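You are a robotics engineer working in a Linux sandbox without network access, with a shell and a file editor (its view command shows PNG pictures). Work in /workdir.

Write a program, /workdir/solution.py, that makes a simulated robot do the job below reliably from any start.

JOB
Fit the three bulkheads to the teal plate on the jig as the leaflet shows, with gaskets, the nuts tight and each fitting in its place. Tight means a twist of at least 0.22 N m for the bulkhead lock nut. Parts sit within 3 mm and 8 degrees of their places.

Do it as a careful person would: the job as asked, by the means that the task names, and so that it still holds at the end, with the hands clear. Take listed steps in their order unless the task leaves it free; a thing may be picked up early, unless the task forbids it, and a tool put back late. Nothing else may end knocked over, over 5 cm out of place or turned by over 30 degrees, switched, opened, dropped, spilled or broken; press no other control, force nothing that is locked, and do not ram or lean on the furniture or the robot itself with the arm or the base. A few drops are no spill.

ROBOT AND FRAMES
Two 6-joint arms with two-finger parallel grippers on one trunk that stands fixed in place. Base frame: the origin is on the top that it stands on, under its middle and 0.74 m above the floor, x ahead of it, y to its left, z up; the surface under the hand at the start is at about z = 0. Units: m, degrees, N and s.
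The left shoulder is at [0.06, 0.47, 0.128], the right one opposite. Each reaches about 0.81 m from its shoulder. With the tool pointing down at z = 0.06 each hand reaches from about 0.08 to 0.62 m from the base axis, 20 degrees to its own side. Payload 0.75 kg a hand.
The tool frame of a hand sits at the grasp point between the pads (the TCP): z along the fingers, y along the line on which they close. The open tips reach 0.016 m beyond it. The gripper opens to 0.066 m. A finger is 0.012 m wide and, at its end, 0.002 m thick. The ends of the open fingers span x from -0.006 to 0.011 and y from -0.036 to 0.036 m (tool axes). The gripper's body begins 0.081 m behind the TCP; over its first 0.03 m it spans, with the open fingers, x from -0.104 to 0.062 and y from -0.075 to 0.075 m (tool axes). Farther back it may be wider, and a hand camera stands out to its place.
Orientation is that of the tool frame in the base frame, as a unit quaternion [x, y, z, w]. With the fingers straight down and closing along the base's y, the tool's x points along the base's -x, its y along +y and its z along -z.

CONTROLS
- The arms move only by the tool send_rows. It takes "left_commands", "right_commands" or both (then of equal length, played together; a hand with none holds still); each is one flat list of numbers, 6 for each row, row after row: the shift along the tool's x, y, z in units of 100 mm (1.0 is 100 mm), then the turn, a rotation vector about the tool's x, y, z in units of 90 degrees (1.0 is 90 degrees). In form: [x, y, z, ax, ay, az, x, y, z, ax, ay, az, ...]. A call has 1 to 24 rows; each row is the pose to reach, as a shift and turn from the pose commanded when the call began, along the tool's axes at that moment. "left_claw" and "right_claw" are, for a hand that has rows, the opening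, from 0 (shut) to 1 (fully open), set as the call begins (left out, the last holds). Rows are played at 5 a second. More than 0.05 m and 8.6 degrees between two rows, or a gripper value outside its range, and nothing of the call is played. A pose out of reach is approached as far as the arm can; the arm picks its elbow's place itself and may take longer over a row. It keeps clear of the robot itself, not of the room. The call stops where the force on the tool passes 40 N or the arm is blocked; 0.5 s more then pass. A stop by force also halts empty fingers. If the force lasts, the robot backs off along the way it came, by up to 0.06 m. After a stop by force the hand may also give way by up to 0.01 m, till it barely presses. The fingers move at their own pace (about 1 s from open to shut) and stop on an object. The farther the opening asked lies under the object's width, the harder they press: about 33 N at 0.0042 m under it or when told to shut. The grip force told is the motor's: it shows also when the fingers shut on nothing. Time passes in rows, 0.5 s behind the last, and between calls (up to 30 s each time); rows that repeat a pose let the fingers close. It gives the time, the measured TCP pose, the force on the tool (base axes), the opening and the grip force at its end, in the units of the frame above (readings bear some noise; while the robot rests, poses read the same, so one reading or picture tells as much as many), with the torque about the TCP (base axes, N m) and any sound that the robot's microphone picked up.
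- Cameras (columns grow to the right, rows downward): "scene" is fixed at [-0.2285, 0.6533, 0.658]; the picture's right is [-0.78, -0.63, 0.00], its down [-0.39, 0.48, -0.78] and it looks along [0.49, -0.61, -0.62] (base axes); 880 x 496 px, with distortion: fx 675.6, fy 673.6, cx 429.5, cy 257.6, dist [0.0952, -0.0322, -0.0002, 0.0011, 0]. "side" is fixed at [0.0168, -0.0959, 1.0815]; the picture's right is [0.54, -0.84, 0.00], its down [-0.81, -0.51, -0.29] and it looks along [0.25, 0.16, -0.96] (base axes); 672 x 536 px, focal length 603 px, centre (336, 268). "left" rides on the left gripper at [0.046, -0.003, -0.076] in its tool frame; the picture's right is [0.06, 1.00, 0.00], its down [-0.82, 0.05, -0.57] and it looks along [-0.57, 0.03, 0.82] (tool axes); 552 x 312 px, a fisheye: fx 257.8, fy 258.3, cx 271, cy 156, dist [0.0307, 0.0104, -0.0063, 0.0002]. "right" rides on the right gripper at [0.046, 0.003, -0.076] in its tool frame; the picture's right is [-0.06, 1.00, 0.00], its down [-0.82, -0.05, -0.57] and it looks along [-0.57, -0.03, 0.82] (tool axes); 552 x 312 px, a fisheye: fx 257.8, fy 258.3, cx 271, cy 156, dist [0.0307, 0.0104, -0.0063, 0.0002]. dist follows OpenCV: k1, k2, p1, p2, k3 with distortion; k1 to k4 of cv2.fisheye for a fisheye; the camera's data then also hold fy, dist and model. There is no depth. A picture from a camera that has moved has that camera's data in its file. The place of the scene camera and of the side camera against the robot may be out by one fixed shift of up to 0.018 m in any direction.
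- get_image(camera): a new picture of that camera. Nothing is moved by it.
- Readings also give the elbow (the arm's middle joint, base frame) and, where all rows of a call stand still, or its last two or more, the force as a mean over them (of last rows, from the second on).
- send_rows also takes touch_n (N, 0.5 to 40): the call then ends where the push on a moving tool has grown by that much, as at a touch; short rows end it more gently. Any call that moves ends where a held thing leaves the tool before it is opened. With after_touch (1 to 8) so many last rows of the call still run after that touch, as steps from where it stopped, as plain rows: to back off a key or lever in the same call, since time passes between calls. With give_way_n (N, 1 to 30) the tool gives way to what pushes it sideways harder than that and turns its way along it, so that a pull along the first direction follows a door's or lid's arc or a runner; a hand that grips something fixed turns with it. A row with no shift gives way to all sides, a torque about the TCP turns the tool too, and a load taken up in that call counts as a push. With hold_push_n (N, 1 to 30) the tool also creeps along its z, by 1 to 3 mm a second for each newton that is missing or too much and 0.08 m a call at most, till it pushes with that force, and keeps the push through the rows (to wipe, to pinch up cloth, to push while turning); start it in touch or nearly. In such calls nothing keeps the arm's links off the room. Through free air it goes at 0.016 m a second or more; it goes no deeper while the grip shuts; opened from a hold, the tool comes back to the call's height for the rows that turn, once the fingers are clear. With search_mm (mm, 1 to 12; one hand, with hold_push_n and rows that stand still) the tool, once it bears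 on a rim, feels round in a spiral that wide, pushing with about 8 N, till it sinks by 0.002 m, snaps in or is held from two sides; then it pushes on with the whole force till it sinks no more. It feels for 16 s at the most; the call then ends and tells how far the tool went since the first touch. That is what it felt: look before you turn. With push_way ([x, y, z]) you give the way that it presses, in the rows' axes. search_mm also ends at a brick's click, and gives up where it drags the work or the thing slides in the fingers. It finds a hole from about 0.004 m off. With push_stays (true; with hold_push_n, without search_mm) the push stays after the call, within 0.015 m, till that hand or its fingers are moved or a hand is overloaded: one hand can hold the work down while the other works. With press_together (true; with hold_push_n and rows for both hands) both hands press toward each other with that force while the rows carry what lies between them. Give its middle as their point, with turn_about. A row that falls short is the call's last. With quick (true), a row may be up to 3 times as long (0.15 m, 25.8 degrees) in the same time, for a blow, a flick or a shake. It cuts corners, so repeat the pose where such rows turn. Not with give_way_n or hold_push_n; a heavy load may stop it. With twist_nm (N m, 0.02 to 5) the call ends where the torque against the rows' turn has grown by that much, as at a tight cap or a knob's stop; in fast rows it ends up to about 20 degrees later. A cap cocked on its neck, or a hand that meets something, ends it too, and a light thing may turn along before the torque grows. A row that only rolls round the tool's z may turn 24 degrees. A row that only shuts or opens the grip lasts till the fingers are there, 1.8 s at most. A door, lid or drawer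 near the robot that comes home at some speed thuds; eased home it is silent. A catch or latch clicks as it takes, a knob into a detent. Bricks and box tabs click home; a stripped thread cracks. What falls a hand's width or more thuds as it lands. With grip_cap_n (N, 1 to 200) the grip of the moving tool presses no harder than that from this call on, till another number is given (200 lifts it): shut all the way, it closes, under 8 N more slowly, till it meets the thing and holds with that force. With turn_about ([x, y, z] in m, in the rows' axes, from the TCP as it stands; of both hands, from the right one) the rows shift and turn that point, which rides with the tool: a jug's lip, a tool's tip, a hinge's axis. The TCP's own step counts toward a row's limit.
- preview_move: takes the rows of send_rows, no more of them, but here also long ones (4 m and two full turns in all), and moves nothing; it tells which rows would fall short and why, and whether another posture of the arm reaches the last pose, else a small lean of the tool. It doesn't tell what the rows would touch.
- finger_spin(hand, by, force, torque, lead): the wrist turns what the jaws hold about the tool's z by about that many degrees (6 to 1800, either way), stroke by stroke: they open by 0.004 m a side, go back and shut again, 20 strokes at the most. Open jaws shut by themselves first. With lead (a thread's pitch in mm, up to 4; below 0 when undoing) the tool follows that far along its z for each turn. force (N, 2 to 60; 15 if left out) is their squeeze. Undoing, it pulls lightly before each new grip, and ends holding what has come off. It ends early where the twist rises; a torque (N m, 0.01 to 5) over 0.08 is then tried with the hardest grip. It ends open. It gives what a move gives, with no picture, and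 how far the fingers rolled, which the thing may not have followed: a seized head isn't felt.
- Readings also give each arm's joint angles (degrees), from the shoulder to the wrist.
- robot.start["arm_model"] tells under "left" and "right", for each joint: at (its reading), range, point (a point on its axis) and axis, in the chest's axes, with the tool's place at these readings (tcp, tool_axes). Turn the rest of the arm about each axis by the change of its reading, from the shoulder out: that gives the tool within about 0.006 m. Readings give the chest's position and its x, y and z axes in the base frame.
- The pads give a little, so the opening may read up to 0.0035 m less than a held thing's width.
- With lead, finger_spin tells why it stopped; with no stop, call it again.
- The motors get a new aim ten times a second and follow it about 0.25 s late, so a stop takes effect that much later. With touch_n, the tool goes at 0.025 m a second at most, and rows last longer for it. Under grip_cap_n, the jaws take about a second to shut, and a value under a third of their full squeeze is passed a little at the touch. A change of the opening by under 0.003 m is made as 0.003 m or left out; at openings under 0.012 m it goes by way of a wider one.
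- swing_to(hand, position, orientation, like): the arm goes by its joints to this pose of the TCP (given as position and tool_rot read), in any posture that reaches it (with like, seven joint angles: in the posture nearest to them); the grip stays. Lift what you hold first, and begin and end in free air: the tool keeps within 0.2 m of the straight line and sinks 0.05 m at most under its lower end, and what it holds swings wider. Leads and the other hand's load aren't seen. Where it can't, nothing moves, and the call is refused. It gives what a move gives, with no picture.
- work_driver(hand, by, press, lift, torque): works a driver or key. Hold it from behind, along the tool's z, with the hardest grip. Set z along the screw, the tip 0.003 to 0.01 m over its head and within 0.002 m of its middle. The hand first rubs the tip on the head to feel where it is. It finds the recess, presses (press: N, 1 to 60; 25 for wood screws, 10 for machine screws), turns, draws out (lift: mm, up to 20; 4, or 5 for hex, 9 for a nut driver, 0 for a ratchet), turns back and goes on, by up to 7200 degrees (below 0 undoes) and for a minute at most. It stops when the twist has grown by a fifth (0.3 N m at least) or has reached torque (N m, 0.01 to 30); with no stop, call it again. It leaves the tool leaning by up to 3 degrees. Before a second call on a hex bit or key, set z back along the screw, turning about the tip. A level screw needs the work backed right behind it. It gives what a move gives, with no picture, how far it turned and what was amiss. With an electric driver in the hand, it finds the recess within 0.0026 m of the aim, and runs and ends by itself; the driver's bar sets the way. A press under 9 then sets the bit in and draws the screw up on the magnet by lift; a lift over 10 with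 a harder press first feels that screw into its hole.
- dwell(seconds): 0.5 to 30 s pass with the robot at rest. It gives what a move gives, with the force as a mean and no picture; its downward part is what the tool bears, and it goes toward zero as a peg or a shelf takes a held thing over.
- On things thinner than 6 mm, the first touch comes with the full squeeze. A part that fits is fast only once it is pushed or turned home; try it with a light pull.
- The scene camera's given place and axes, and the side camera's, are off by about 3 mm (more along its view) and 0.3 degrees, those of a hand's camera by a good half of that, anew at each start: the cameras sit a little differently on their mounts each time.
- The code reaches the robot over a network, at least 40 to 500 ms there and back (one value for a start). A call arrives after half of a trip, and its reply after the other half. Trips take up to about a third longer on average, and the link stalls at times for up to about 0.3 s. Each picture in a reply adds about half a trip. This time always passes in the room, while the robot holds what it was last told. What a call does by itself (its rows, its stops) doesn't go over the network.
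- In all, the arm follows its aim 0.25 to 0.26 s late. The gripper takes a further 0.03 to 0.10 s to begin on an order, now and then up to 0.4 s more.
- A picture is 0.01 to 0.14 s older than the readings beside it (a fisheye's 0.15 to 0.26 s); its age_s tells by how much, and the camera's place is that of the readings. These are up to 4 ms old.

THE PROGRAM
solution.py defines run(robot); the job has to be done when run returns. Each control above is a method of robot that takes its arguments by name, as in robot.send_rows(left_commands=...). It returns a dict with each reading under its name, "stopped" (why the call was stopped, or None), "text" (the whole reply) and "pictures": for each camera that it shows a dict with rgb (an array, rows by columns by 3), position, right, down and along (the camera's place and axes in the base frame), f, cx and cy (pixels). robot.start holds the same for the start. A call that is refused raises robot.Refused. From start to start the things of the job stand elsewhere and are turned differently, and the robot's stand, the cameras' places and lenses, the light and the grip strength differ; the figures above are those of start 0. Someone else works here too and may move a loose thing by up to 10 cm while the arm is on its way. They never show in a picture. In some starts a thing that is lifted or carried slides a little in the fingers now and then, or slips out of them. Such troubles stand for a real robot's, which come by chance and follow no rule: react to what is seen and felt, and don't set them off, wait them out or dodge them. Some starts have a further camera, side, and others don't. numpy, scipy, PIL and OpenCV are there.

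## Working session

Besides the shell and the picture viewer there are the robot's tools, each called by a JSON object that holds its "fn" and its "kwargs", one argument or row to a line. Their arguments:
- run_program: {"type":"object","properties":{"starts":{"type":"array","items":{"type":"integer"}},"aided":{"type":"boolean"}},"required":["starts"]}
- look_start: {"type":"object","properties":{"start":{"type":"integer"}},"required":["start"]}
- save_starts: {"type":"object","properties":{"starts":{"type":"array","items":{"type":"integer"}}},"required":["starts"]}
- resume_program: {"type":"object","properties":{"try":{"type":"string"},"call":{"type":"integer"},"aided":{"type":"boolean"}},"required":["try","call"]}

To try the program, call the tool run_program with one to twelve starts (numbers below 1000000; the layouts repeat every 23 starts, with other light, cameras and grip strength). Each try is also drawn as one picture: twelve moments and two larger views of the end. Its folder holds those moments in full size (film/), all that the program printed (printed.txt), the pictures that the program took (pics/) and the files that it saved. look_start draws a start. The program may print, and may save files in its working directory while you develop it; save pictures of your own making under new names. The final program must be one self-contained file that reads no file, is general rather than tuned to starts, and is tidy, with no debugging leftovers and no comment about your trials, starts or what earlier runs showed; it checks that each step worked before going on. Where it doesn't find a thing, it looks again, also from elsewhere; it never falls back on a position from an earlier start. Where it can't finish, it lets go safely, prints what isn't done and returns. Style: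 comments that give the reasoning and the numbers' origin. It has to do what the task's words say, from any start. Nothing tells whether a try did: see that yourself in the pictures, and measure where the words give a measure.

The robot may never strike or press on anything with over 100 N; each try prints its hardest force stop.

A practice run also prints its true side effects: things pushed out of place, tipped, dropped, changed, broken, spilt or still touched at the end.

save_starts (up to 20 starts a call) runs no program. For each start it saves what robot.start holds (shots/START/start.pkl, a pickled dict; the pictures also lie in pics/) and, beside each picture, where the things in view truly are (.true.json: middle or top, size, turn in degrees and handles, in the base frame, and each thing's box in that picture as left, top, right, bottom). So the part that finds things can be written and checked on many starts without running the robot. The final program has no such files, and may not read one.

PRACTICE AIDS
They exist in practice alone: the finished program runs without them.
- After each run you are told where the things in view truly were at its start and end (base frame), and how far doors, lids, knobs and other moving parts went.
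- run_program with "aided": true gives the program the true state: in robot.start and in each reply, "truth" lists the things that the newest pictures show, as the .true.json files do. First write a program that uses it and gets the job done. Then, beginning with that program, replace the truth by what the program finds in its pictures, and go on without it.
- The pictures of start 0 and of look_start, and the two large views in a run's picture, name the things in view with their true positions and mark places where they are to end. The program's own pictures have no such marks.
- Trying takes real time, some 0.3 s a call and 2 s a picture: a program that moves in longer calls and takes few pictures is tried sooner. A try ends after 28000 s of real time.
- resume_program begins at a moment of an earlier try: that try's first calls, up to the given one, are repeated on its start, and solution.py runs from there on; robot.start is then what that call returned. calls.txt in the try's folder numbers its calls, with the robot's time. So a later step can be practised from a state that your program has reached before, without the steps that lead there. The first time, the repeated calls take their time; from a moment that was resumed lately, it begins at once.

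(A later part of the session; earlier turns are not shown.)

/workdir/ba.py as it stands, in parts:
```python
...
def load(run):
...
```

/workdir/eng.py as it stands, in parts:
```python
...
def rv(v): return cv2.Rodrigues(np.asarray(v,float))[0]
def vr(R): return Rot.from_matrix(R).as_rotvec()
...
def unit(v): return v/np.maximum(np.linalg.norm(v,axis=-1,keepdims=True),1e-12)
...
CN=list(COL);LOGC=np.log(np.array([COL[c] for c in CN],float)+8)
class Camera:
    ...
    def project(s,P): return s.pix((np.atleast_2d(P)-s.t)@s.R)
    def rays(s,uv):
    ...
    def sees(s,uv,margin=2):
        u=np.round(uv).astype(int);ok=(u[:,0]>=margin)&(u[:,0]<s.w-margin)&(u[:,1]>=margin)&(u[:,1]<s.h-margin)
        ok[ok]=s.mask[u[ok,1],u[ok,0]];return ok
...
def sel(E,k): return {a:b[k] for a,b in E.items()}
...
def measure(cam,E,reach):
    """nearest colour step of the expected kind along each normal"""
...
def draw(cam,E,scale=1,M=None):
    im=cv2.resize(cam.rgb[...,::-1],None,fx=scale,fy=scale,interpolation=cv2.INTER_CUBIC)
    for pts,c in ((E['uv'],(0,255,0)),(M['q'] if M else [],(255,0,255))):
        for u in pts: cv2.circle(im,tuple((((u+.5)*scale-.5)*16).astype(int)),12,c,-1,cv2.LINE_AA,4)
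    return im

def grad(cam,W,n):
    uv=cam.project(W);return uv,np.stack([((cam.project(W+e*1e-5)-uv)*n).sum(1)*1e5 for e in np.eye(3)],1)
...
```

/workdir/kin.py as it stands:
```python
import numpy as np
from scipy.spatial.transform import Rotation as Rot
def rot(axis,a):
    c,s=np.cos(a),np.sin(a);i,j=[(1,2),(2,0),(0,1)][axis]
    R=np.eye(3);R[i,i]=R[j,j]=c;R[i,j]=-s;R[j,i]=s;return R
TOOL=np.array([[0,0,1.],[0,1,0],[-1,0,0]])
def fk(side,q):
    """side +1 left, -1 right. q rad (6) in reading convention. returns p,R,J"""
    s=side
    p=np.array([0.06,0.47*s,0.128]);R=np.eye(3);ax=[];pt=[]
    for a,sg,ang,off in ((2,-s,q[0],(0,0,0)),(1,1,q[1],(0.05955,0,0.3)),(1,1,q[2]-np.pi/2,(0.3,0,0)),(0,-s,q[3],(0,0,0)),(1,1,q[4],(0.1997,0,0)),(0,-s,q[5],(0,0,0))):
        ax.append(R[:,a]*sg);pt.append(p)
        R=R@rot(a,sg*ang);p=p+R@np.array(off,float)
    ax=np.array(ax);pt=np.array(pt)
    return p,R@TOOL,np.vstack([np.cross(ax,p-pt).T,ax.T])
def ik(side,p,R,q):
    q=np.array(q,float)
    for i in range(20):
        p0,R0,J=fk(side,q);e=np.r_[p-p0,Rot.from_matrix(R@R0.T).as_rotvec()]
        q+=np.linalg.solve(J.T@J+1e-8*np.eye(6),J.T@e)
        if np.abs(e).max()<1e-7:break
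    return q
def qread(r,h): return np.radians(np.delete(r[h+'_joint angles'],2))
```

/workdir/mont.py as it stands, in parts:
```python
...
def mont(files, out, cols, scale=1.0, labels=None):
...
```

View /workdir/start0/pics/000_scene.png

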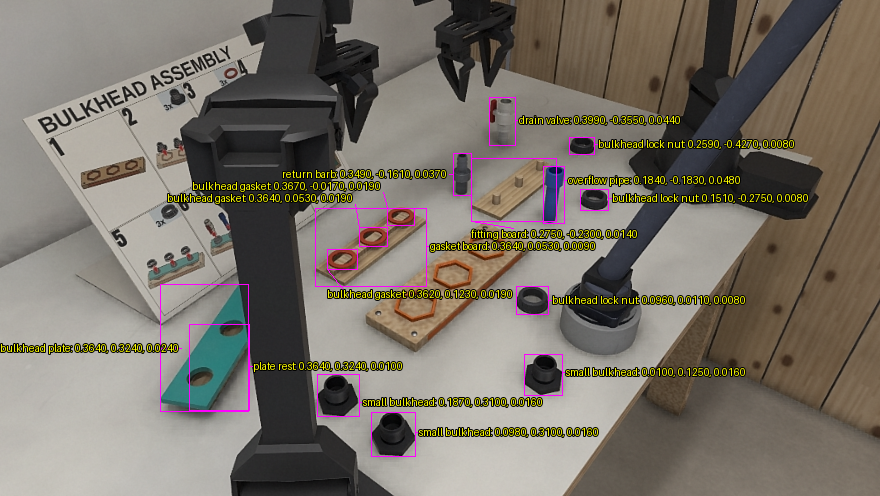

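```bash
cd /workdir && rm -f fing.pkl.bak; python3 -c "
import json
d=json.load(open('shots/0/pics/000_side.true.json'));print(json.dumps(d)[:1500])
"; ls shots/0/pics runs runs/006_start23 | head -60; cat fing.py; cat an2.py; cat mont.py; df -h /workdir
```

```text
{"time_s": 0.0, "things": [{"name": "bulkhead plate", "centre": [0.364, 0.324, 0.024], "size": [0.25, 0.058, 0.008], "yaw": -64.0, "tilt": 0, "foot_top_z": [0.02, 0.028], "box": [184, 150, 317, 191]}, {"name": "small bulkhead", "centre": [0.01, 0.125, 0.016], "size": [0.044, 0.051, 0.032], "yaw": -156.0, "tilt": 0, "foot_top_z": [0.0, 0.032], "box": [216, 372, 245, 400]}, {"name": "bulkhead gasket", "centre": [0.362, 0.123, 0.019], "size": [0.044, 0.044, 0.004], "yaw": -88.0, "tilt": 0, "foot_top_z": [0.017, 0.021], "box": [328, 213, 351, 236]}, {"name": "small bulkhead", "centre": [0.187, 0.31, 0.016], "size": [0.044, 0.051, 0.032], "yaw": -119.0, "tilt": 0, "foot_top_z": [0.0, 0.032], "box": [192, 238, 218, 264]}, {"name": "bulkhead gasket", "centre": [0.364, 0.053, 0.019], "size": [0.044, 0.044, 0.004], "yaw": -88.0, "tilt": 0, "foot_top_z": [0.017, 0.021], "box": [360, 231, 384, 254]}, {"name": "small bulkhead", "centre": [0.098, 0.31, 0.016], "size": [0.044, 0.051, 0.032], "yaw": -115.0, "tilt": 0, "foot_top_z": [0.0, 0.032], "box": [163, 276, 189, 304]}, {"name": "bulkhead gasket", "centre": [0.367, -0.017, 0.019], "size": [0.044, 0.044, 0.004], "yaw": -88.0, "tilt": 0, "foot_top_z": [0.017, 0.021], "box": [393, 249, 417, 273]}, {"name": "drain valve", "centre": [0.399, -0.355, 0.044], "size": [0.036, 0.052, 0.088], "yaw": 83.0, "tilt": 0, "foot_top_z": [0.0, 0.088], "box": [583, 324, 604, 353]}, {"name": "overflow pipe", "centre": [0.184, -0.183, 0.048], "size": [0.029
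runs:
003_start3
004_start0
005_start0
005_start3
005_start5
006_start23

runs/006_start23:
calls.txt
film
film.png
log.pkl
pics
printed.txt
solution.py

shots/0/pics:
000_left.json
000_left.png
000_left.true.json
000_right.json
000_right.png
000_right.true.json
000_scene.json
000_scene.png
000_scene.true.json
000_side.json
000_side.png
000_side.true.json
import pickle,numpy as np,cv2
from eng import *
from mont import mont
from scipy.optimize import least_squares
np.set_printoptions(precision=2,suppress=True,linewidth=170)
V=[]
def add(p,r,h,grp):
    c=Camera(p);R=Rot.from_quat(r[h+'_tool_rot']).as_matrix();c.t=R.T@(c.t-r[h+'_position']);c.R=R.T@c.R;c.t0=c.t.copy();c.R0=c.R.copy();c.gap=r[h+'_finger_gap'];c.grp=grp;c.h_=h;V.append(c)
L=pickle.load(open('runs/006_start23/log.pkl','rb'));k=0
for tag,h,c,r in L:
    if tag=='pic':
        if 1<=k<=5: add(r['pictures'][h],last,h,0)
        k+=1
    else: last=r
print([c.gap for c in V])
n=1
for s in range(40):
    d=pickle.load(open(f'shots/{s}/start.pkl','rb'))
    for h in('left','right'): add(d['pictures'][h],d,h,n);n+=1
for h in ('left','right'):
    print(h,np.mean([c.t for c in V[5:] if c.h_==h],0)*1e3,np.std([c.t for c in V[5:] if c.h_==h],0)*1e3,np.degrees(np.std([vr(c.R) for c in V[5:] if c.h_==h],0)),np.std([np.r_[c.f,c.c] for c in V[5:] if c.h_==h],0))
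# hand picked pixels in views 0 (open) of +y finger and -y finger
c=V[0]
def tri(a,b):
    d1=c.rays(a)[0];d2=c.rays(b)[0]*[1,-1,1];o1=c.t;o2=c.t*[1,-1,1]
    t=np.linalg.lstsq(np.c_[d1,-d2],o2-o1,rcond=None)[0];return (o1+d1*t[0]+o2+d2*t[1])/2-[0,c.gap/2,0]
im=cv2.resize(c.rgb[...,::-1],None,fx=2,fy=2,interpolation=cv2.INTER_CUBIC)
c2=V[3];im2=cv2.resize(c2.rgb[...,::-1],None,fx=2,fy=2,interpolation=cv2.INTER_CUBIC)
cv2.imwrite('v/a.png',np.vstack([im,im2]))
pickle.dump(V,open('fing.pkl','wb'))
import pickle,numpy as np,sys
from kin import *
from eng import *
np.set_printoptions(precision=2,suppress=True,linewidth=190)
def gravity(s,q):
    # torque of point masses about the joints
    p,R,J=fk(s,q);r1=q[1];a=q[1]+q[2]-np.pi/2
    e=0.3*np.sin(r1)+0.06*np.cos(r1);f=0.3*np.cos(a);t=np.hypot(*(p[:2]-[0.06,0.47*s]))-e-f
    return np.array([e,f,t])
for st in (0,3,5):
  hand,parts=pickle.load(open(f'runs/005_start{st}/ba.pkl','rb'))
  L=pickle.load(open(f'runs/005_start{st}/log.pkl','rb'))
  for h,s in(('left',1),('right',-1)):
    play=np.zeros(6);prev=None;PL=[];B=np.radians(0.2);settled=[]
    for tag,hh,c,r in L:
        if tag=='pic':
            if hh==h: PL.append(play.copy());settled.append(lt!='move')
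            continue
        lt=tag
        q=ik(s,np.array(r[h+'_position']),Rot.from_quat(r[h+'_tool_rot']).as_matrix(),qread(r,h))
        if prev is not None: play=np.clip(play+(q-prev),-B,B)
        prev=q
    A=[];Y=[];Wt=[];EE=[]
    for c,pl,ok in zip([c for c in hand if c.name==h],PL,settled):
        if not ok or np.sqrt(np.trace(c.cov[:3,:3]))>0.0012 or np.median(np.abs(c.res))>0.4: continue
        r=c.read;p=np.array(r[h+'_position']);R=Rot.from_quat(r[h+'_tool_rot']).as_matrix();q=ik(s,p,R,qread(r,h))
        dR=c.R@c.R0.T;e=np.r_[c.t+dR@(p-c.t0)-p,vr(dR)];J=fk(s,q)[2];g=gravity(s,q)
        T=np.zeros((6,6));T[:3,:3]=R;T[3:,3:]=R
        A.append(np.c_[J,T,J*pl/B,J[:,1]*(g[0]+0.6*g[1])/0.3,J[:,2]*g[1]/0.3,J[:,4]*g[2]/0.1,np.eye(6)]);Y.append(e);EE.append(np.r_[R.T@e[:3]*1e3,np.degrees(R.T@e[3:])])
    A=np.array(A);Y=np.array(Y);w=np.r_[[1/.0003]*3,[1/.001]*3]
    print(st,h,len(A),'tool-frame err',np.mean(EE,0),'sd',np.std(EE,0))
    for name,pr in dict(joints=[.05]*6+[1e-6]*6+[.01]*6+[1e-6]*9,jt=[.05]*6+[.005]*3+[.05]*3+[.01]*6+[1e-6]*9,jts=[.02]*6+[.005]*3+[.05]*3+[.01]*6+[.01]*3+[1e-6]*6,all=[.02]*6+[.005]*3+[.05]*3+[.01]*6+[.01]*3+[.003]*6).items():
        M=(A*w[None,:,None]).reshape(-1,A.shape[2]);y=(Y*w).ravel();x=np.linalg.solve(M.T@M+np.diag(1/np.array(pr)**2),M.T@y);res=Y-A@x
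        print('   ',name,'res',res[:,:3].std(0)*1e3,np.degrees(res[:,3:].std(0)),'j',np.degrees(x[:6]),'tool',(x[6:9]*1e3).round(1),np.degrees(x[9:12]),*(('play',np.degrees(x[12:18]),'sag',np.degrees(x[18:21])) if name=='jts' else ()))
import sys, cv2, numpy as np
def mont(files, out, cols, scale=1.0, labels=None):
    ims=[]
    for i,f in enumerate(files):
        im=cv2.imread(f) if isinstance(f,str) else f
        if im is None: continue
        im=cv2.resize(im,None,fx=scale,fy=scale,interpolation=cv2.INTER_AREA if scale<1 else cv2.INTER_CUBIC)
        lab=labels[i] if labels else (f[-32:] if isinstance(f,str) else str(i))
        cv2.putText(im,lab,(3,14),0,0.45,(0,255,255),1)
        ims.append(im)
    h=max(i.shape[0] for i in ims); w=max(i.shape[1] for i in ims)
    rows=(len(ims)+cols-1)//cols
    M=np.zeros((rows*h,cols*w,3),np.uint8)
    for k,im in enumerate(ims):
        M[k//cols*h:k//cols*h+im.shape[0],k%cols*w:k%cols*w+im.shape[1]]=im
    cv2.imwrite(out,M)
if __name__=='__main__':
    mont(sys.argv[4:],sys.argv[1],int(sys.argv[2]),float(sys.argv[3]))
Filesystem      Size  Used Avail Use% Mounted on
/dev/vda        252G  3.3G   78G   5% /
```

```bash
cd /workdir && cat > an3.py <<'E'
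import pickle,numpy as np
from kin import *
np.set_printoptions(precision=2,suppress=True,linewidth=190)
for run in ('006_start23','005_start0','005_start3','005_start5'):
  L=pickle.load(open(f'runs/{run}/log.pkl','rb'))
  for h,s in(('left',1),('right',-1)):
    X=[];Y=[];Q=[];TG=[]
    for tag,hh,c,r in L:
        if hh!=h or tag=='pic' or c is None: continue
        p=np.array(r[h+'_position']);R=Rot.from_quat(r[h+'_tool_rot']).as_matrix()
        q=ik(s,p,R,qread(r,h));qc=ik(s,c[0],c[1],q);J=fk(s,q)[2]
        tau=J.T@np.r_[r[h+'_contact_force'],r[h+'_torque']]
        X.append(np.degrees(qc-q));Y.append(tau);Q.append(np.degrees(q));TG.append(tag)
    X=np.array(X);Y=np.array(Y);Q=np.array(Q)
    if run.startswith('006') and h=='left': k=np.array([t.startswith('j') for t in TG]);X,Y=X[k],Y[k]
    out=[]
    for j in range(6):
        A=np.c_[X[:,j],np.ones(len(X))];x=np.linalg.lstsq(A,Y[:,j],rcond=None)[0];res=Y[:,j]-A@x
        out.append(f'{x[0]*57.3:6.1f} {x[1]:5.2f} r{res.std():.2f} sd{Y[:,j].std():.2f}')
    print(run,h,len(X),' | '.join(out))
print(L[3][3]['text'])
E
python3 an3.py
```

```text
006_start23 left 144  -47.2 -0.09 r0.25 sd0.26 |  -57.8 -0.27 r0.72 sd0.85 | -313.2  0.80 r1.25 sd1.66 |  -11.2  0.09 r0.11 sd0.12 | -114.5  0.09 r0.82 sd0.90 |   -3.1 -0.02 r0.03 sd0.03
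006_start23 right 86   -9.2  0.04 r0.32 sd0.32 |  -21.9  0.40 r1.01 sd1.05 | -251.9 -1.12 r1.15 sd2.83 |    2.1  0.02 r0.23 sd0.23 |  135.4 -0.28 r0.97 sd1.39 |    0.0 -0.00 r0.03 sd0.03
005_start0 left 91  -43.3 -0.14 r0.31 sd0.33 |   42.1  0.55 r1.12 sd1.26 | -371.3  0.48 r2.10 sd3.75 |   -5.4  0.03 r0.13 sd0.13 |  227.9  0.31 r2.07 sd2.31 |   -2.6 -0.01 r0.03 sd0.03
005_start0 right 91   -0.1  0.06 r0.39 sd0.39 |   -0.1  0.52 r1.28 sd1.28 |   -0.0  0.00 r3.56 sd3.57 |   -0.0  0.02 r0.16 sd0.17 |    0.1 -0.07 r2.35 sd2.35 |    0.0 -0.00 r0.04 sd0.04
005_start3 left 91  -27.5 -0.01 r0.28 sd0.29 |   42.6  0.46 r1.20 sd1.32 | -341.8  0.31 r1.76 sd3.78 |   -2.3  0.02 r0.13 sd0.13 |  181.6  0.62 r1.98 sd2.18 |   -3.8 -0.00 r0.03 sd0.04
005_start3 right 91  -42.3 -0.18 r0.34 sd0.36 |   44.2  1.61 r1.27 sd1.42 | -358.3 -1.94 r2.03 sd3.96 |    1.3 -0.06 r0.14 sd0.14 |  312.1 -0.34 r2.31 sd2.63 |   -3.2 -0.02 r0.03 sd0.03
005_start5 left 91  -49.0 -0.15 r0.34 sd0.38 |   18.9  0.23 r1.17 sd1.21 | -330.7 -0.13 r2.33 sd3.55 |   -1.0  0.04 r0.14 sd0.15 |  173.4  0.53 r2.13 sd2.29 |   -2.7 -0.01 r0.02 sd0.03
005_start5 right 91    0.4 -0.02 r0.38 sd0.38 |    0.1  0.53 r1.32 sd1.32 |    0.0  0.06 r3.56 sd3.56 |   -0.0 -0.01 r0.16 sd0.16 |   -0.4  0.05 r2.24 sd2.26 |   -0.0  0.01 r0.03 sd0.03
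taken
```

```bash
cd /workdir && cat > an3.py <<'E'
import pickle,numpy as np
from kin import *
np.set_printoptions(precision=2,suppress=True,linewidth=190)
for run in ('006_start23','005_start3'):
  L=pickle.load(open(f'runs/{run}/log.pkl','rb'))
  for h,s in(('left',1),('right',-1)):
    X=[];W=[];JJ=[];TG=[]
    for tag,hh,c,r in L:
        if hh!=h or tag=='pic' or c is None: continue
        p=np.array(r[h+'_position']);R=Rot.from_quat(r[h+'_tool_rot']).as_matrix()
        q=ik(s,p,R,qread(r,h));qc=ik(s,c[0],c[1],q);J=fk(s,q)[2]
        X.append(qc-q);W.append(np.r_[r[h+'_contact_force'],r[h+'_torque']]);JJ.append(J);TG.append(tag)
    X=np.array(X);W=np.array(W);JJ=np.array(JJ)
    if run.startswith('006') and h=='left':
        k=np.array([t.startswith('j') for t in TG]);X,W,JJ=X[k],W[k],JJ[k]
        for i in range(0,len(X),3): print(i//24,np.degrees(X[i]),W[i])
    for nm,f in dict(full=lambda J:np.linalg.inv(J.T)[:3],pos=lambda J:np.linalg.pinv(J[:3].T),three=lambda J:np.c_[np.linalg.inv(J[:3,:3].T),np.zeros((3,3))]).items():
        P=np.array([f(J) for J in JJ]);A=np.concatenate([P*X[:,None,:],P],2).reshape(-1,12);x=np.linalg.lstsq(A,W[:,:3].ravel(),rcond=1e-4)[0]
        print(run,h,nm,x,(W[:,:3]-(A@x).reshape(-1,3)).std(0),W[:,:3].std(0))
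print(L[2][3]['text'])
E
python3 an3.py
```

```text
0 [ 0.22  0.48  0.07  0.3  -0.31 -0.22] [0.3  2.   2.6  0.08 0.08 0.  ]
0 [ 0.12  0.33  0.04  0.5   0.05 -0.41] [ 2.1  -3.4   4.3   0.31  0.15  0.04]
0 [-0.15  0.29  0.04  0.54 -0.02 -0.45] [-0.5   3.    1.    0.06 -0.08  0.  ]
0 [-0.18  0.21  0.07  0.42 -0.01 -0.17] [-0.9   1.8   1.   -0.1  -0.11 -0.01]
0 [-0.05  0.27  0.03  0.3  -0.07  0.03] [-2.3   3.3   0.9  -0.11 -0.11  0.  ]
0 [-0.17  0.28 -0.01  0.46 -0.1  -0.12] [ 0.9  -2.1   2.9   0.28  0.18  0.05]
0 [ 0.14  0.18  0.1   0.35 -0.16 -0.15] [-3.2   6.    0.1  -0.18 -0.13 -0.06]
0 [ 0.14  0.2   0.02  0.42  0.05 -0.31] [ 1.1  -0.9   2.5   0.29  0.11 -0.01]
1 [ 0.1   0.46  0.11  0.47 -0.01 -0.43] [-2.3   4.9   1.5  -0.21 -0.02  0.03]
1 [ 0.02  0.49  0.08  0.56 -0.   -0.33] [-0.6   2.6   1.4   0.01  0.   -0.02]
1 [ 0.09  0.06  0.03  0.41 -0.03 -0.31] [ 1.5  -2.5   2.    0.29  0.16  0.02]
1 [ 0.05 -1.12  0.04  0.45 -0.16 -0.37] [ 1.7  -1.3  -3.8   0.    0.06 -0.01]
1 [ 0.   -1.57 -0.    0.53 -0.12 -0.44] [ 2.9  -4.8  -3.9   0.06  0.01 -0.09]
1 [-0.05 -1.68  0.09  0.6  -0.18 -0.52] [ 1.6  -3.6  -5.4  -0.19 -0.08  0.01]
1 [-0.09 -1.1   0.09  0.55 -0.06 -0.53] [ 4.   -9.3  -1.    0.29  0.1  -0.04]
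1 [-0.12  0.1   0.1   0.55 -0.08 -0.56] [ 1.8  -3.6   3.4   0.31  0.17  0.  ]
2 [-0.08  0.42  0.43  0.45  0.08 -0.6 ] [-0.1  -1.1   3.1  -0.21 -0.08  0.03]
2 [-0.11  0.4   0.32  0.54  0.21 -0.68] [ 1.1  -3.2   3.6   0.1   0.02 -0.01]
2 [-0.09  0.28  0.06  0.47 -0.14 -0.63] [-3.2   7.   -0.9  -0.36 -0.13  0.04]
2 [-0.07  0.32 -0.66  0.72  0.04 -0.71] [-2.4   8.6  -0.4   0.33  0.06 -0.01]
2 [-0.12  0.18 -0.13  0.47 -0.29 -0.65] [-3.5   9.8  -1.4  -0.1   0.01  0.02]
2 [-0.12  0.17 -0.32  0.69 -0.23 -0.39] [-2.9   8.   -1.1   0.32  0.06  0.01]
2 [-0.05  0.16  0.1   0.52  0.01 -0.25] [-0.7   0.9   2.8   0.2   0.   -0.03]
2 [-0.13  0.12  0.62  0.72 -0.06 -0.41] [ 1.5  -3.3   4.5   0.01 -0.03 -0.02]
3 [-0.05  0.11  0.45  0.77  0.01 -0.27] [ 1.8  -4.4   3.7   0.05  0.03 -0.02]
3 [-0.11  0.09  0.44  0.94 -0.24 -0.51] [ 0.5  -1.9   3.1   0.17  0.   -0.02]
3 [-0.11 -0.03  0.39  0.63 -0.13 -0.31] [-1.    0.5   1.6  -0.07 -0.02 -0.05]
3 [-0.11  0.07  0.19  0.55  0.04 -0.52] [ 1.7  -3.3   2.4   0.2   0.15  0.01]
3 [-0.1  -0.    0.12  0.38  0.08 -0.68] [ 0.7  -2.1   2.7   0.17  0.15  0.04]
3 [-0.11 -0.01  0.15  0.22 -0.03 -0.39] [-2.4   2.3   1.4  -0.06  0.04  0.06]
3 [-0.07 -0.04  0.17  0.42 -0.01 -0.4 ] [-0.7   1.8   1.4  -0.15  0.02  0.  ]
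3 [-0.11 -0.    0.1   1.02  0.03 -0.56] [-1.6   3.4   0.   -0.29 -0.19 -0.05]
4 [-0.07 -0.07  0.18  0.67  0.07 -0.34] [-1.1   4.8  -0.7  -0.29 -0.2  -0.07]
4 [-0.04 -0.08  0.15  0.38  0.12 -0.19] [-1.5   3.8  -0.4  -0.34 -0.05  0.02]
4 [-0.12 -0.12  0.14  0.59  0.21 -0.35] [ 0.8  -0.6   0.8  -0.14  0.    0.01]
4 [-0.13 -0.11  0.14  0.59 -0.41 -0.36] [-1.2   5.1   0.    0.    0.07  0.01]
4 [-0.06 -0.11  0.19  0.48 -0.47 -0.25] [-3.7   9.7  -1.   -0.2  -0.03 -0.01]
4 [-0.11 -0.08  0.1   0.5  -0.4  -0.31] [-2.3   6.3  -0.4   0.11 -0.07 -0.03]
4 [-0.1  -0.09  0.12  0.51 -0.   -0.3 ] [ 1.2  -2.8   1.    0.34  0.07  0.01]
4 [-0.11 -0.19  0.24  0.69  0.16 -0.38] [-2.    3.   -0.9  -0.32 -0.06  0.02]
5 [-0.06 -0.16  0.13  0.57  0.59 -0.09] [ 1.2  -3.4   0.2  -0.31 -0.05 -0.01]
5 [-0.15 -0.09  0.05  0.56 -0.02 -0.26] [-2.1   2.4  -1.   -0.29 -0.19 -0.07]
5 [-0.11 -0.16  0.16  0.48 -0.2  -0.33] [ 0.9  -1.1   0.8   0.07  0.1  -0.01]
5 [-0.12 -0.15  0.11  0.48 -0.16 -0.71] [ 0.9  -1.2   0.8   0.08  0.08  0.04]
5 [-0.11 -0.16  0.12  0.48 -0.16 -0.61] [-0.4   2.3  -0.3   0.02  0.07  0.03]
5 [-0.15 -0.16  0.11  0.6  -0.11 -0.62] [-0.6   1.7  -0.5   0.    0.05  0.05]
5 [-0.09 -0.19  0.19  0.48 -0.19 -0.25] [-1.2   2.   -0.1  -0.01  0.02  0.07]
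5 [-0.15 -0.16  0.1   0.6  -0.1  -0.56] [ 1.8  -2.3   1.2   0.08  0.06  0.02]
006_start23 left full [ -57.51  -99.02 -153.97    0.06   91.46   16.69  -16.38   -3.22   -2.44    5.98   -2.49   16.42] [1.31 2.93 1.31] [1.85 4.4  2.03]
006_start23 left pos [ -79.48 -115.53 -350.23  -88.01 -184.7     0.     -3.53   -7.28   11.47    8.51  -15.17    0.  ] [1.36 2.93 1.62] [1.85 4.4  2.03]
006_start23 left three [ -49.6   -88.89 -196.83   -0.      0.      0.     -0.09   -0.26    0.59    0.      0.      0.  ] [1.4  3.15 1.75] [1.85 4.4  2.03]
006_start23 right full [ -37.88  -99.39 -125.24   11.05  -36.87   12.09    0.05   -0.03   -0.74    0.38   -0.46    0.06] [1.89 1.48 2.23] [6.24 4.97 4.28]
006_start23 right pos [-122.92 -102.09 -404.81 -101.26 -118.27    0.     -0.15   -1.79    0.33    0.23   -3.27    0.  ] [2.34 1.99 2.56] [6.24 4.97 4.28]
006_start23 right three [  -3.4   -52.86 -162.76   -0.      0.      0.     -0.      0.3    -0.61    0.      0.      0.  ] [2.28 2.24 4.46] [6.24 4.97 4.28]
005_start3 left full [ -18.48  -95.19 -156.98  -20.97   64.36    6.5     6.36    0.32    0.46    0.77    0.24   -6.39] [2.19 3.95 1.93] [ 5.29 10.58  4.19]
005_start3 left pos [ -26.01  -76.65 -567.35  -99.61 -334.69   -0.      1.53    7.76   -9.9    -2.86   13.81    0.  ] [2.46 3.76 2.38] [ 5.29 10.58  4.19]
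005_start3 left three [ -16.74  -17.97 -264.57    0.      0.     -0.     -0.01    0.6     0.69    0.      0.      0.  ] [2.99 4.78 3.87] [ 5.29 10.58  4.19]
005_start3 right full [ -53.56 -100.4   -93.14    0.44  226.65   12.96   10.03   -1.4    -0.93  -12.95   -0.32   -9.9 ] [2.64 6.63 4.38] [ 5.37 12.96  4.25]
005_start3 right pos [ -88.39  -89.85 -635.33 -236.05 -416.25    0.      3.27    3.27   -9.2    -4.57    7.58    0.  ] [2.63 4.93 3.57] [ 5.37 12.96  4.25]
005_start3 right three [ -33.41  -61.63 -227.4    -0.     -0.      0.     -0.18   -0.73   -1.33    0.      0.      0.  ] [2.93 6.41 4.84] [ 5.37 12.96  4.25]
t: 4.2
left_position: [0.3018, 0.4211, 0.2187]
left_tool_rot: [-0.002, 1.0, -0.005, -0.003]
left_contact_force: [9.0, -2.9, 3.2]
left_torque: [0.03, -0.26, 0.04]
left_finger_gap: 0.066
left_finger_force: 0.0
left_joint angles: [10.9, -21.1, 0.0, 113.2, 0.7, 88.1, 11.0]
left_elbow: [0.0079, 0.48, 0.4291]
right_position: [0.3045, -0.4193, 0.219]
right_tool_rot: [-0.002, 1.0, -0.002, -0.003]
right_contact_force: [9.2, 1.5, 3.7]
right_torque: [0.14, -0.25, 0.01]
right_finger_gap: 0.066
right_finger_force: 0.0
right_joint angles: [11.9, -20.4, 0.0, 112.5, -0.2, 88.3, 11.7]
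right_elbow: [0.0119, -0.4801, 0.43]
right joints allow a turn about the tool's z of: [160.0, -180.0]
chest position: [0.0001, -0.0002, 0.1281]
chest axes: [[1.0, 0.0, 0.0], [0.0, 1.0, 0.0], [0.0, 0.0, 1.0]]
```

```bash
cd /workdir && cat > t1.py <<'E'
import pickle,numpy as np,cv2
from eng import *
from mont import mont
ims=[];lab=[]
for s in range(40):
    d=pickle.load(open(f'shots/{s}/start.pkl','rb'))
    for cn in ('scene','side'):
        if cn not in d['pictures']: continue
        c=Camera(d['pictures'][cn])
        for h in('left','right'):
            p=np.array(d[h+'_position']);R=Rot.from_quat(d[h+'_tool_rot']).as_matrix()
            m=p+R@[0,0,-0.07];uv=c.project(m)[0];D=np.linalg.norm(m-c.t);r=int(0.15/D*c.f[0]);el=np.degrees(np.arcsin((c.t-m)[2]/D))
            if r*0.8<uv[0]<c.w-r*0.8 and r*0.7<uv[1]<c.h-r*0.7 and el<36:
                k=440/(2*r);M=np.array([[k,0,220-k*uv[0]],[0,k,220-k*uv[1]]])
                im=cv2.warpAffine((255*(c.rgb[...,::-1]/255)**0.6).astype(np.uint8),M,(440,440),flags=cv2.INTER_CUBIC)
                B=np.array([[-.104,-.075,-.081],[.062,-.075,-.081],[.062,.075,-.081],[-.104,.075,-.081]])
                q=c.project(p+B@R.T)*k+M[:,2];cv2.polylines(im,[q.astype(int)],True,(0,255,0),1)
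                for P,col in(([0,0,0],(0,0,255)),([.046,0,-.076],(255,0,255))):
                    cv2.circle(im,tuple((c.project(p+R@P)[0]*k+M[:,2]).astype(int)),3,col,-1)
                v=R.T@(c.t-m);ims.append((r,im,f'{s}{cn}{h} az{np.degrees(np.arctan2(v[1],v[0])):.0f} el{el:.0f}'))
ims.sort(key=lambda x:-x[0]);print([(a[0],a[2]) for a in ims])
mont([a[1] for a in ims[:8]],'v/a.png',4,1,[a[2] for a in ims[:8]])
E
python3 t1.py
```

```text
[(124, '0sceneleft az42 el25'), (124, '13sceneleft az35 el29'), (120, '11sceneright az-43 el24'), (116, '2sceneleft az27 el24'), (116, '23sceneleft az23 el29'), (113, '31sceneleft az6 el29'), (109, '5sceneleft az36 el30'), (105, '21sceneright az-26 el32'), (103, '10sceneright az-26 el28'), (102, '1sceneright az-26 el27'), (100, '2sceneright az42 el20'), (100, '31sceneright az36 el32'), (99, '24sceneright az-31 el29'), (98, '17sceneright az-31 el34'), (98, '38sceneright az45 el34'), (96, '9sceneright az-37 el32'), (95, '28sceneright az-33 el25'), (93, '13sceneright az47 el27'), (92, '6sceneleft az-44 el19'), (91, '11sceneleft az-56 el18'), (89, '1sceneleft az-37 el23'), (86, '22sceneright az-41 el33'), (86, '24sceneleft az-47 el25'), (80, '37sceneleft az31 el32'), (78, '29sceneright az-21 el27'), (77, '28sceneleft az-52 el20'), (73, '15sceneright az51 el30'), (71, '29sceneleft az-36 el25'), (71, '37sceneright az43 el29'), (68, '7sceneright az67 el32'), (67, '22sceneleft az-55 el23'), (65, '5sideleft az48 el10'), (62, '27sceneleft az47 el32'), (58, '5sideright az54 el8'), (58, '12sceneright az49 el35'), (54, '27sceneright az55 el27'), (48, '22sideright az53 el33')]
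```

View /workdir/v/a.png

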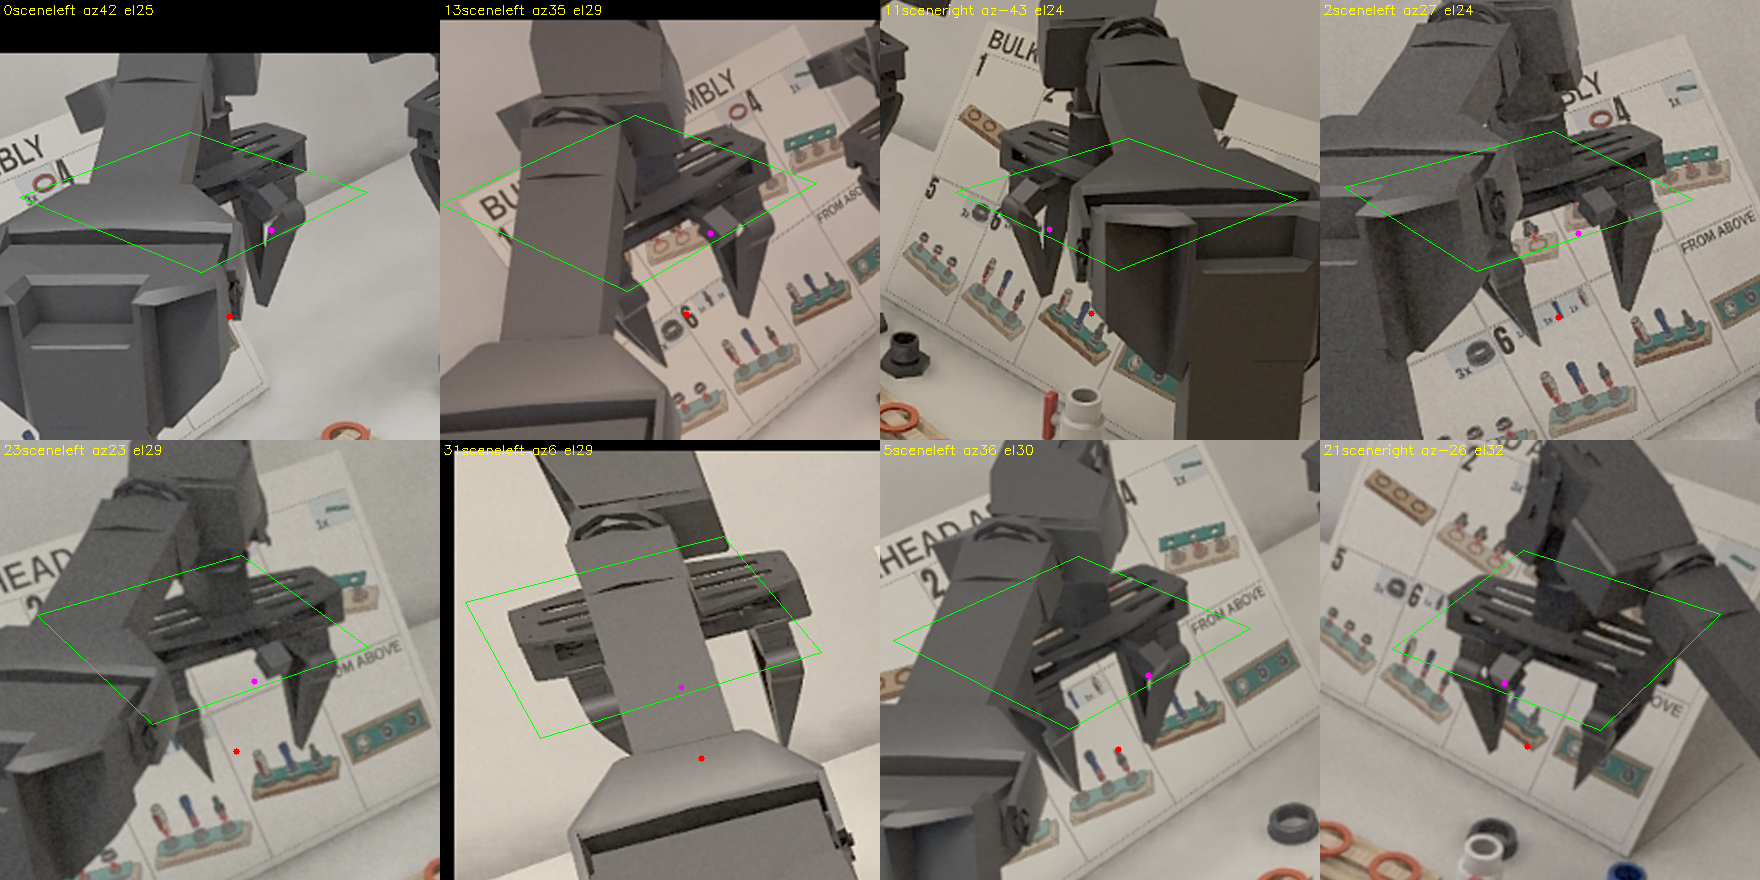

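```bash
cd /workdir && cat > t2.py <<'E'
import pickle,numpy as np,cv2
from eng import *
from scipy.optimize import least_squares
np.set_printoptions(precision=2,suppress=True,linewidth=170)
V=pickle.load(open('fing.pkl','rb'))
for c in V: del c.lin,c.img
pickle.dump(V,open('fing.pkl','wb')) if False else None
def obs(c,uv,sg):
    uv=(np.array(uv,float)+.5)/2-.5
    m=np.array([1,sg,1.]);return c.t*m-[0,c.gap/2,0],c.rays(uv)[0]*m
P=dict(A=[(0,(707,184),1),(0,(371,205),-1),(3,(582,188),1),(3,(492,195),-1)],B=[(0,(703,231),1),(0,(380,247),-1),(3,(582,236),1),(3,(497,242),-1)],
 D=[(0,(985,268),1),(0,(105,318),-1),(3,(815,267),1),(3,(255,298),-1)],E=[(3,(930,261),1),(3,(135,304),-1),(0,(1104,258),1)],F=[(3,(1003,350),1),(3,(72,390),-1)],G=[(3,(1003,445),1),(3,(85,475),-1)],H=[(3,(1085,580),1),(3,(18,600),-1)],C=[(3,(665,620),1),(3,(440,620),-1)],C0=[(0,(830,600),1),(0,(285,620),-1)])
for k,L in P.items():
    O=[obs(V[i],uv,sg) for i,uv,sg in L];A=sum(np.eye(3)-np.outer(d,d) for o,d in O);b=sum((np.eye(3)-np.outer(d,d))@o for o,d in O);x=np.linalg.solve(A,b)
    print(k,x*1e3,[np.linalg.norm(np.cross(x-o,d)).round(4) for o,d in O])
    if k in('A','B','C','C0'):
        for o,d in O: print('    on pad plane',(o-d*o[1]/d[1])*1e3)
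print(V[0].t*1e3)
ims=[cv2.resize((255*(V[i].rgb[...,::-1]/255)**0.5).astype(np.uint8),None,fx=1.5,fy=1.5,interpolation=cv2.INTER_CUBIC) for i in(0,1,2,4)]
cv2.imwrite('v/a.png',np.vstack([np.hstack(ims[:2]),np.hstack(ims[2:])]))
E
python3 t2.py
```

```text
A [10.51 -0.04 15.52] [np.float64(0.0003), np.float64(0.0001), np.float64(0.0005), np.float64(0.0007)]
    on pad plane [10.64  0.   16.06]
    on pad plane [10.34  0.   15.78]
    on pad plane [ 7.22  0.   24.03]
    on pad plane [12.01  0.   10.96]
B [ 1.14 -0.26 14.37] [np.float64(0.0002), np.float64(0.0004), np.float64(0.0006), np.float64(0.0008)]
    on pad plane [ 0.58  0.   15.75]
    on pad plane [ 1.11  0.   15.35]
    on pad plane [-6.21  0.   28.65]
    on pad plane [ 2.72  0.   10.38]
D [ 21.45  20.   -35.27] [np.float64(0.0001), np.float64(0.0006), np.float64(0.0004), np.float64(0.0004)]
E [ 30.71  20.81 -49.2 ] [np.float64(0.0002), np.float64(0.0003), np.float64(0.0003)]
F [ 31.27  18.25 -59.82] [np.float64(0.0), np.float64(0.0)]
G [ 24.96  21.06 -61.56] [np.float64(0.0001), np.float64(0.0001)]
H [ 23.75  22.4  -71.24] [np.float64(0.0001), np.float64(0.0001)]
C [-13.19   4.65 -53.2 ] [np.float64(0.0004), np.float64(0.0004)]
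    on pad plane [ 13.15   0.   -63.43]
    on pad plane [  4.41   0.   -59.59]
C0 [-34.37  12.82 -47.1 ] [np.float64(0.0003), np.float64(0.0003)]
    on pad plane [ -9.89   0.   -55.58]
    on pad plane [-13.16   0.   -54.83]
[ 46.8    3.06 -75.88]
```

View /workdir/v/a.png

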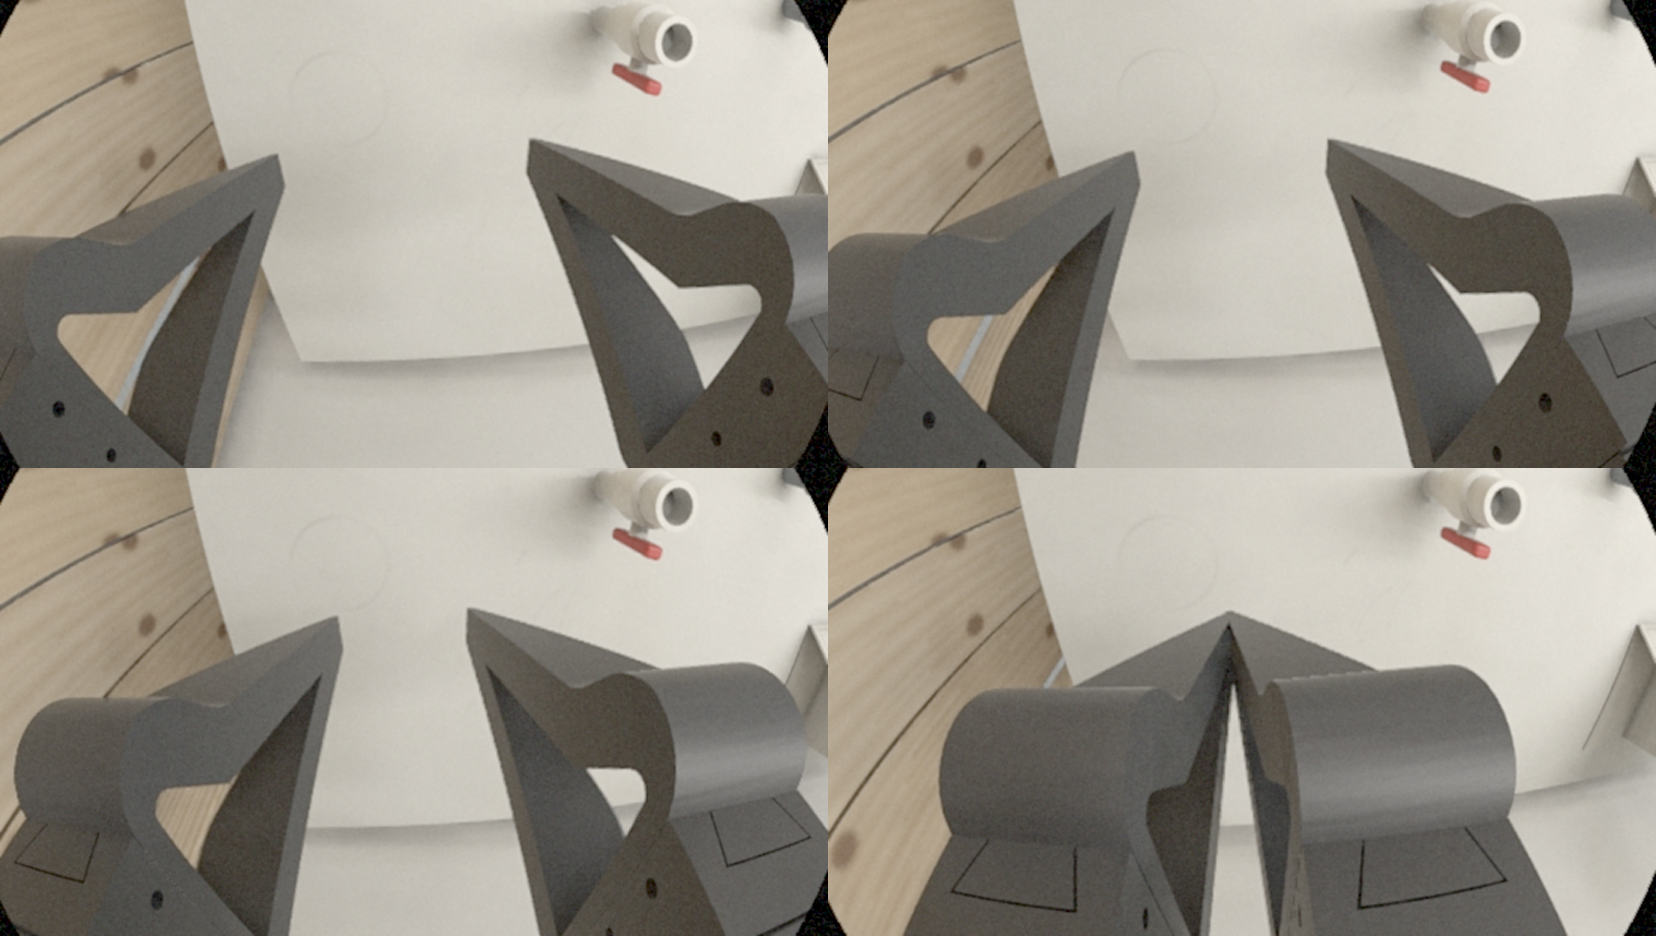

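```bash
cd /workdir && cat > t2.py <<'E'
import pickle,numpy as np,cv2
from eng import *
from scipy.optimize import least_squares
np.set_printoptions(precision=2,suppress=True,linewidth=170)
V=pickle.load(open('fing.pkl','rb'))
F=np.array([[21.45,20,-35.3],[10.5,0,15.6],[0.8,0,15.5],[-13,2,-53]])*1e-3
fr=[np.linspace(.3,.95,14),np.linspace(.3,.7,3),np.linspace(.06,.7,14)]
def pts(F,gap):
    P=[];T=[];S=[];I=[]
    for sg in(1,-1):
        G=(F+[0,gap/2,0])*[1,sg,1]
        for i in range(3):
            P.append(G[i]+fr[i][:,None]*(G[i+1]-G[i]));T.append(np.tile(unit(G[i+1]-G[i]),(len(fr[i]),1)));S+=[sg]*len(fr[i]);I+=[i]*len(fr[i])
    return np.vstack(P),np.vstack(T),np.array(S),np.array(I)
V=[c for c in V if c.gap>0.03]
for c in V: c.t=c.t0.copy();c.R=c.R0.copy();c.mask[:]=True
groups=sorted({c.grp for c in V})
for reach in (9,6,4,3,2,2):
    Ms=[]
    for c in V:
        P,T,S,I=pts(F,c.gap);uv=c.project(P);t=unit(c.project(P+1e-4*T)-uv);n=t[:,::-1]*[-1,1]*S[:,None]
        E=dict(uv=uv,n=n,k=np.arange(len(P)),cin=np.full(len(P),CN.index('black')),cout=np.full(len(P),CN.index('table')));E=sel(E,c.sees(uv,5))
        c.E=E;c.M=measure(c,E,reach)
    for it in range(3):
        N=12+6*len(groups);H=np.zeros((N,N));b=np.zeros(N);res=[]
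        for c in V:
            M=c.M;W=pts(F,c.gap)[0][M['k']];uv,g=grad(c,W,M['n']);r=((uv-M['q'])*M['n']).sum(1)
            JF=np.stack([((pts(F+np.eye(12)[j].reshape(4,3),c.gap)[0][M['k']]-W)*g).sum(1) for j in range(12)],1)
            J=np.c_[JF,-g,-np.cross(W-c.t,g)];w=1/(1+(r/(reach/4))**2)/0.4**2;gi=12+6*groups.index(c.grp);ix=np.r_[0:12,gi:gi+6]
            H[np.ix_(ix,ix)]+=J.T@(J*w[:,None]);b[ix]+=J.T@(w*r);c.res=r;res.append(r)
        for gq in groups:
            c=[c for c in V if c.grp==gq][0];k=12+6*groups.index(gq)+np.arange(6);Pr=np.array([1/.0015**2]*3+[1/.002**2]*3);H[k,k]+=Pr;b[k]+=Pr*np.r_[c.t-c.t0,vr(c.R@c.R0.T)]
        H[np.arange(12),np.arange(12)]+=1/.002**2
        d=-np.linalg.solve(H,b);F+=d[:12].reshape(4,3)
        for c in V: gi=12+6*groups.index(c.grp);c.t=c.t+d[gi:gi+3];c.R=rv(d[gi+3:gi+6])@c.R
    res=np.concatenate(res);print(reach,len(res),np.median(np.abs(res)),(F*1e3).ravel())
C=np.linalg.inv(H);print('post sd',np.sqrt(np.diag(C))[18:21]*1e3)
for h in('left','right'):
    cs=[c for c in V[3:] if c.h_==h];print(h,'given',np.mean([c.t0 for c in cs],0)*1e3,np.std([c.t0 for c in cs],0)*1e3,'fit',np.mean([c.t for c in cs],0)*1e3,np.std([c.t for c in cs],0)*1e3,'err',np.std([c.t-c.t0 for c in cs],0)*1e3,np.degrees(np.std([vr(c.R@c.R0.T) for c in cs],0)))
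for i in range(3): print([ (c.res[(pts(F,c.gap)[3][c.M['k']]==j)].mean().round(2)) for c in V[i:i+1] for j in range(3)])
for c in V[3:]:
    if c.grp in (1,2,7,8,11,12): print(c.grp,c.h_,(c.t-c.t0)*1e3,c.R0.T@(c.t-c.t0)*1e3)
from mont import mont
mont([draw(c,c.E,1,c.M) for c in V[3::14]],'v/a.png',3,1)
E
python3 t2.py; python3 an2.py 2>&1 | grep -E "^[0-9]|all"
```

```text
9 4618 0.10453434524214672 [ 21.29  21.85 -39.99   9.31   0.19  16.1   -0.31  -0.42  14.6  -21.99   5.14 -51.38]
6 4964 0.08788927047866293 [ 21.54  23.77 -42.76   9.15   0.32  16.45  -0.44  -0.41  14.66 -22.87   5.52 -50.72]
4 4948 0.08328724496064954 [ 21.64  24.67 -43.97   9.15   0.32  16.46  -0.48  -0.39  14.68 -23.01   5.59 -50.75]
3 4948 0.08190401441305648 [ 21.48  25.06 -43.76   9.11   0.36  16.55  -0.5   -0.37  14.72 -23.06   5.63 -50.55]
2 4939 0.08063911552726938 [ 21.08  25.62 -42.96   8.92   0.51  17.04  -0.63  -0.3   14.94 -23.17   5.71 -50.16]
2 4937 0.08118019311851124 [ 20.98  26.34 -43.24   8.85   0.56  17.22  -0.68  -0.28  15.06 -23.33   5.81 -49.97]
post sd [0.19 0.17 0.21]
left given [ 46.5   -2.76 -76.53] [0.49 0.59 0.14] fit [ 46.57  -2.65 -75.9 ] [1.48 0.96 2.42] err [1.54 0.92 2.42] [0.07 0.06 0.15]
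right given [ 46.44   2.86 -75.91] [0.2  0.16 0.2 ] fit [ 46.39   3.09 -76.53] [1.44 0.9  2.13] err [1.45 0.95 2.12] [0.08 0.06 0.14]
[np.float64(-1.42), np.float64(-0.33), np.float64(0.4)]
[np.float64(0.27), np.float64(-0.34), np.float64(-0.11)]
[np.float64(-0.01), np.float64(-0.59), np.float64(0.26)]
1 left [-0.01  1.82  0.72] [ 1.81 -0.32  0.65]
2 right [ 0.39 -0.75 -2.11] [-0.77  0.92 -1.93]
7 left [-1.97  0.08  2.94] [-0.03 -0.08  3.54]
8 right [-0.36 -0.79 -2.55] [-0.76  1.8  -1.85]
11 left [ 1.24 -0.39 -2.07] [-0.31  0.16 -2.41]
12 right [-1.12  2.58  0.97] [2.64 0.24 1.35]
0 left 36 tool-frame err [-1.6   4.73  1.48 -0.56  0.27  1.77] sd [1.89 0.99 0.29 0.36 0.31 0.03]
    all res [0.19 0.19 0.2 ] [0.04 0.03 0.02] j [-0.01 -0.05  0.2   0.13  0.64 -0.25] tool [-0.1  2.2 -0.6] [-0.02 -0.09  1.54]
0 right 34 tool-frame err [-2.19  5.38 -1.8  -0.34 -1.54  0.16] sd [3.18 2.43 0.42 0.86 0.57 0.14]
    all res [0.26 0.27 0.26] [0.05 0.07 0.05] j [ 0.09  0.16 -0.07 -0.46 -1.85  0.03] tool [-0.2 -0.4 -4. ] [ 0.08 -0.01  0.18]
3 left 36 tool-frame err [-1.11 -1.05  3.29  0.17  0.02 -2.55] sd [1.05 0.58 0.49 0.12 0.22 0.09]
    all res [0.3  0.29 0.4 ] [0.07 0.1  0.06] j [-0.13  0.27 -0.35  0.33 -0.06  0.26] tool [-1.9  0.3  0.6] [-0.16 -0.08 -1.66]
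3 right 36 tool-frame err [-0.1   3.27 -0.98 -0.32 -1.03 -0.62] sd [2.84 1.24 0.52 0.8  0.32 0.15]
    all res [0.31 0.19 0.36] [0.05 0.06 0.08] j [ 0.26  0.48  0.34 -0.81 -1.28 -0.  ] tool [-0.7 -0.5 -3.1] [-0.06  0.05 -0.02]
5 left 36 tool-frame err [-0.46 -0.87 -0.99 -1.1  -1.59 -1.79] sd [0.72 0.8  0.72 0.93 1.08 0.34]
    all res [0.21 0.15 0.39] [0.06 0.04 0.04] j [ 0.77 -0.09  0.31 -2.24 -0.08  0.37] tool [ 0.6 -0.8 -3. ] [-0.04  0.04 -2.32]
5 right 36 tool-frame err [-3.    0.01  2.62  1.5  -0.38 -0.35] sd [1.91 1.16 0.4  0.54 0.93 0.48]
    all res [0.25 0.25 0.27] [0.04 0.07 0.03] j [ 0.67  0.11  0.77 -1.9   0.74  0.06] tool [-1.7  2.6  0.4] [-0.04 -0.05  0.4 ]
```

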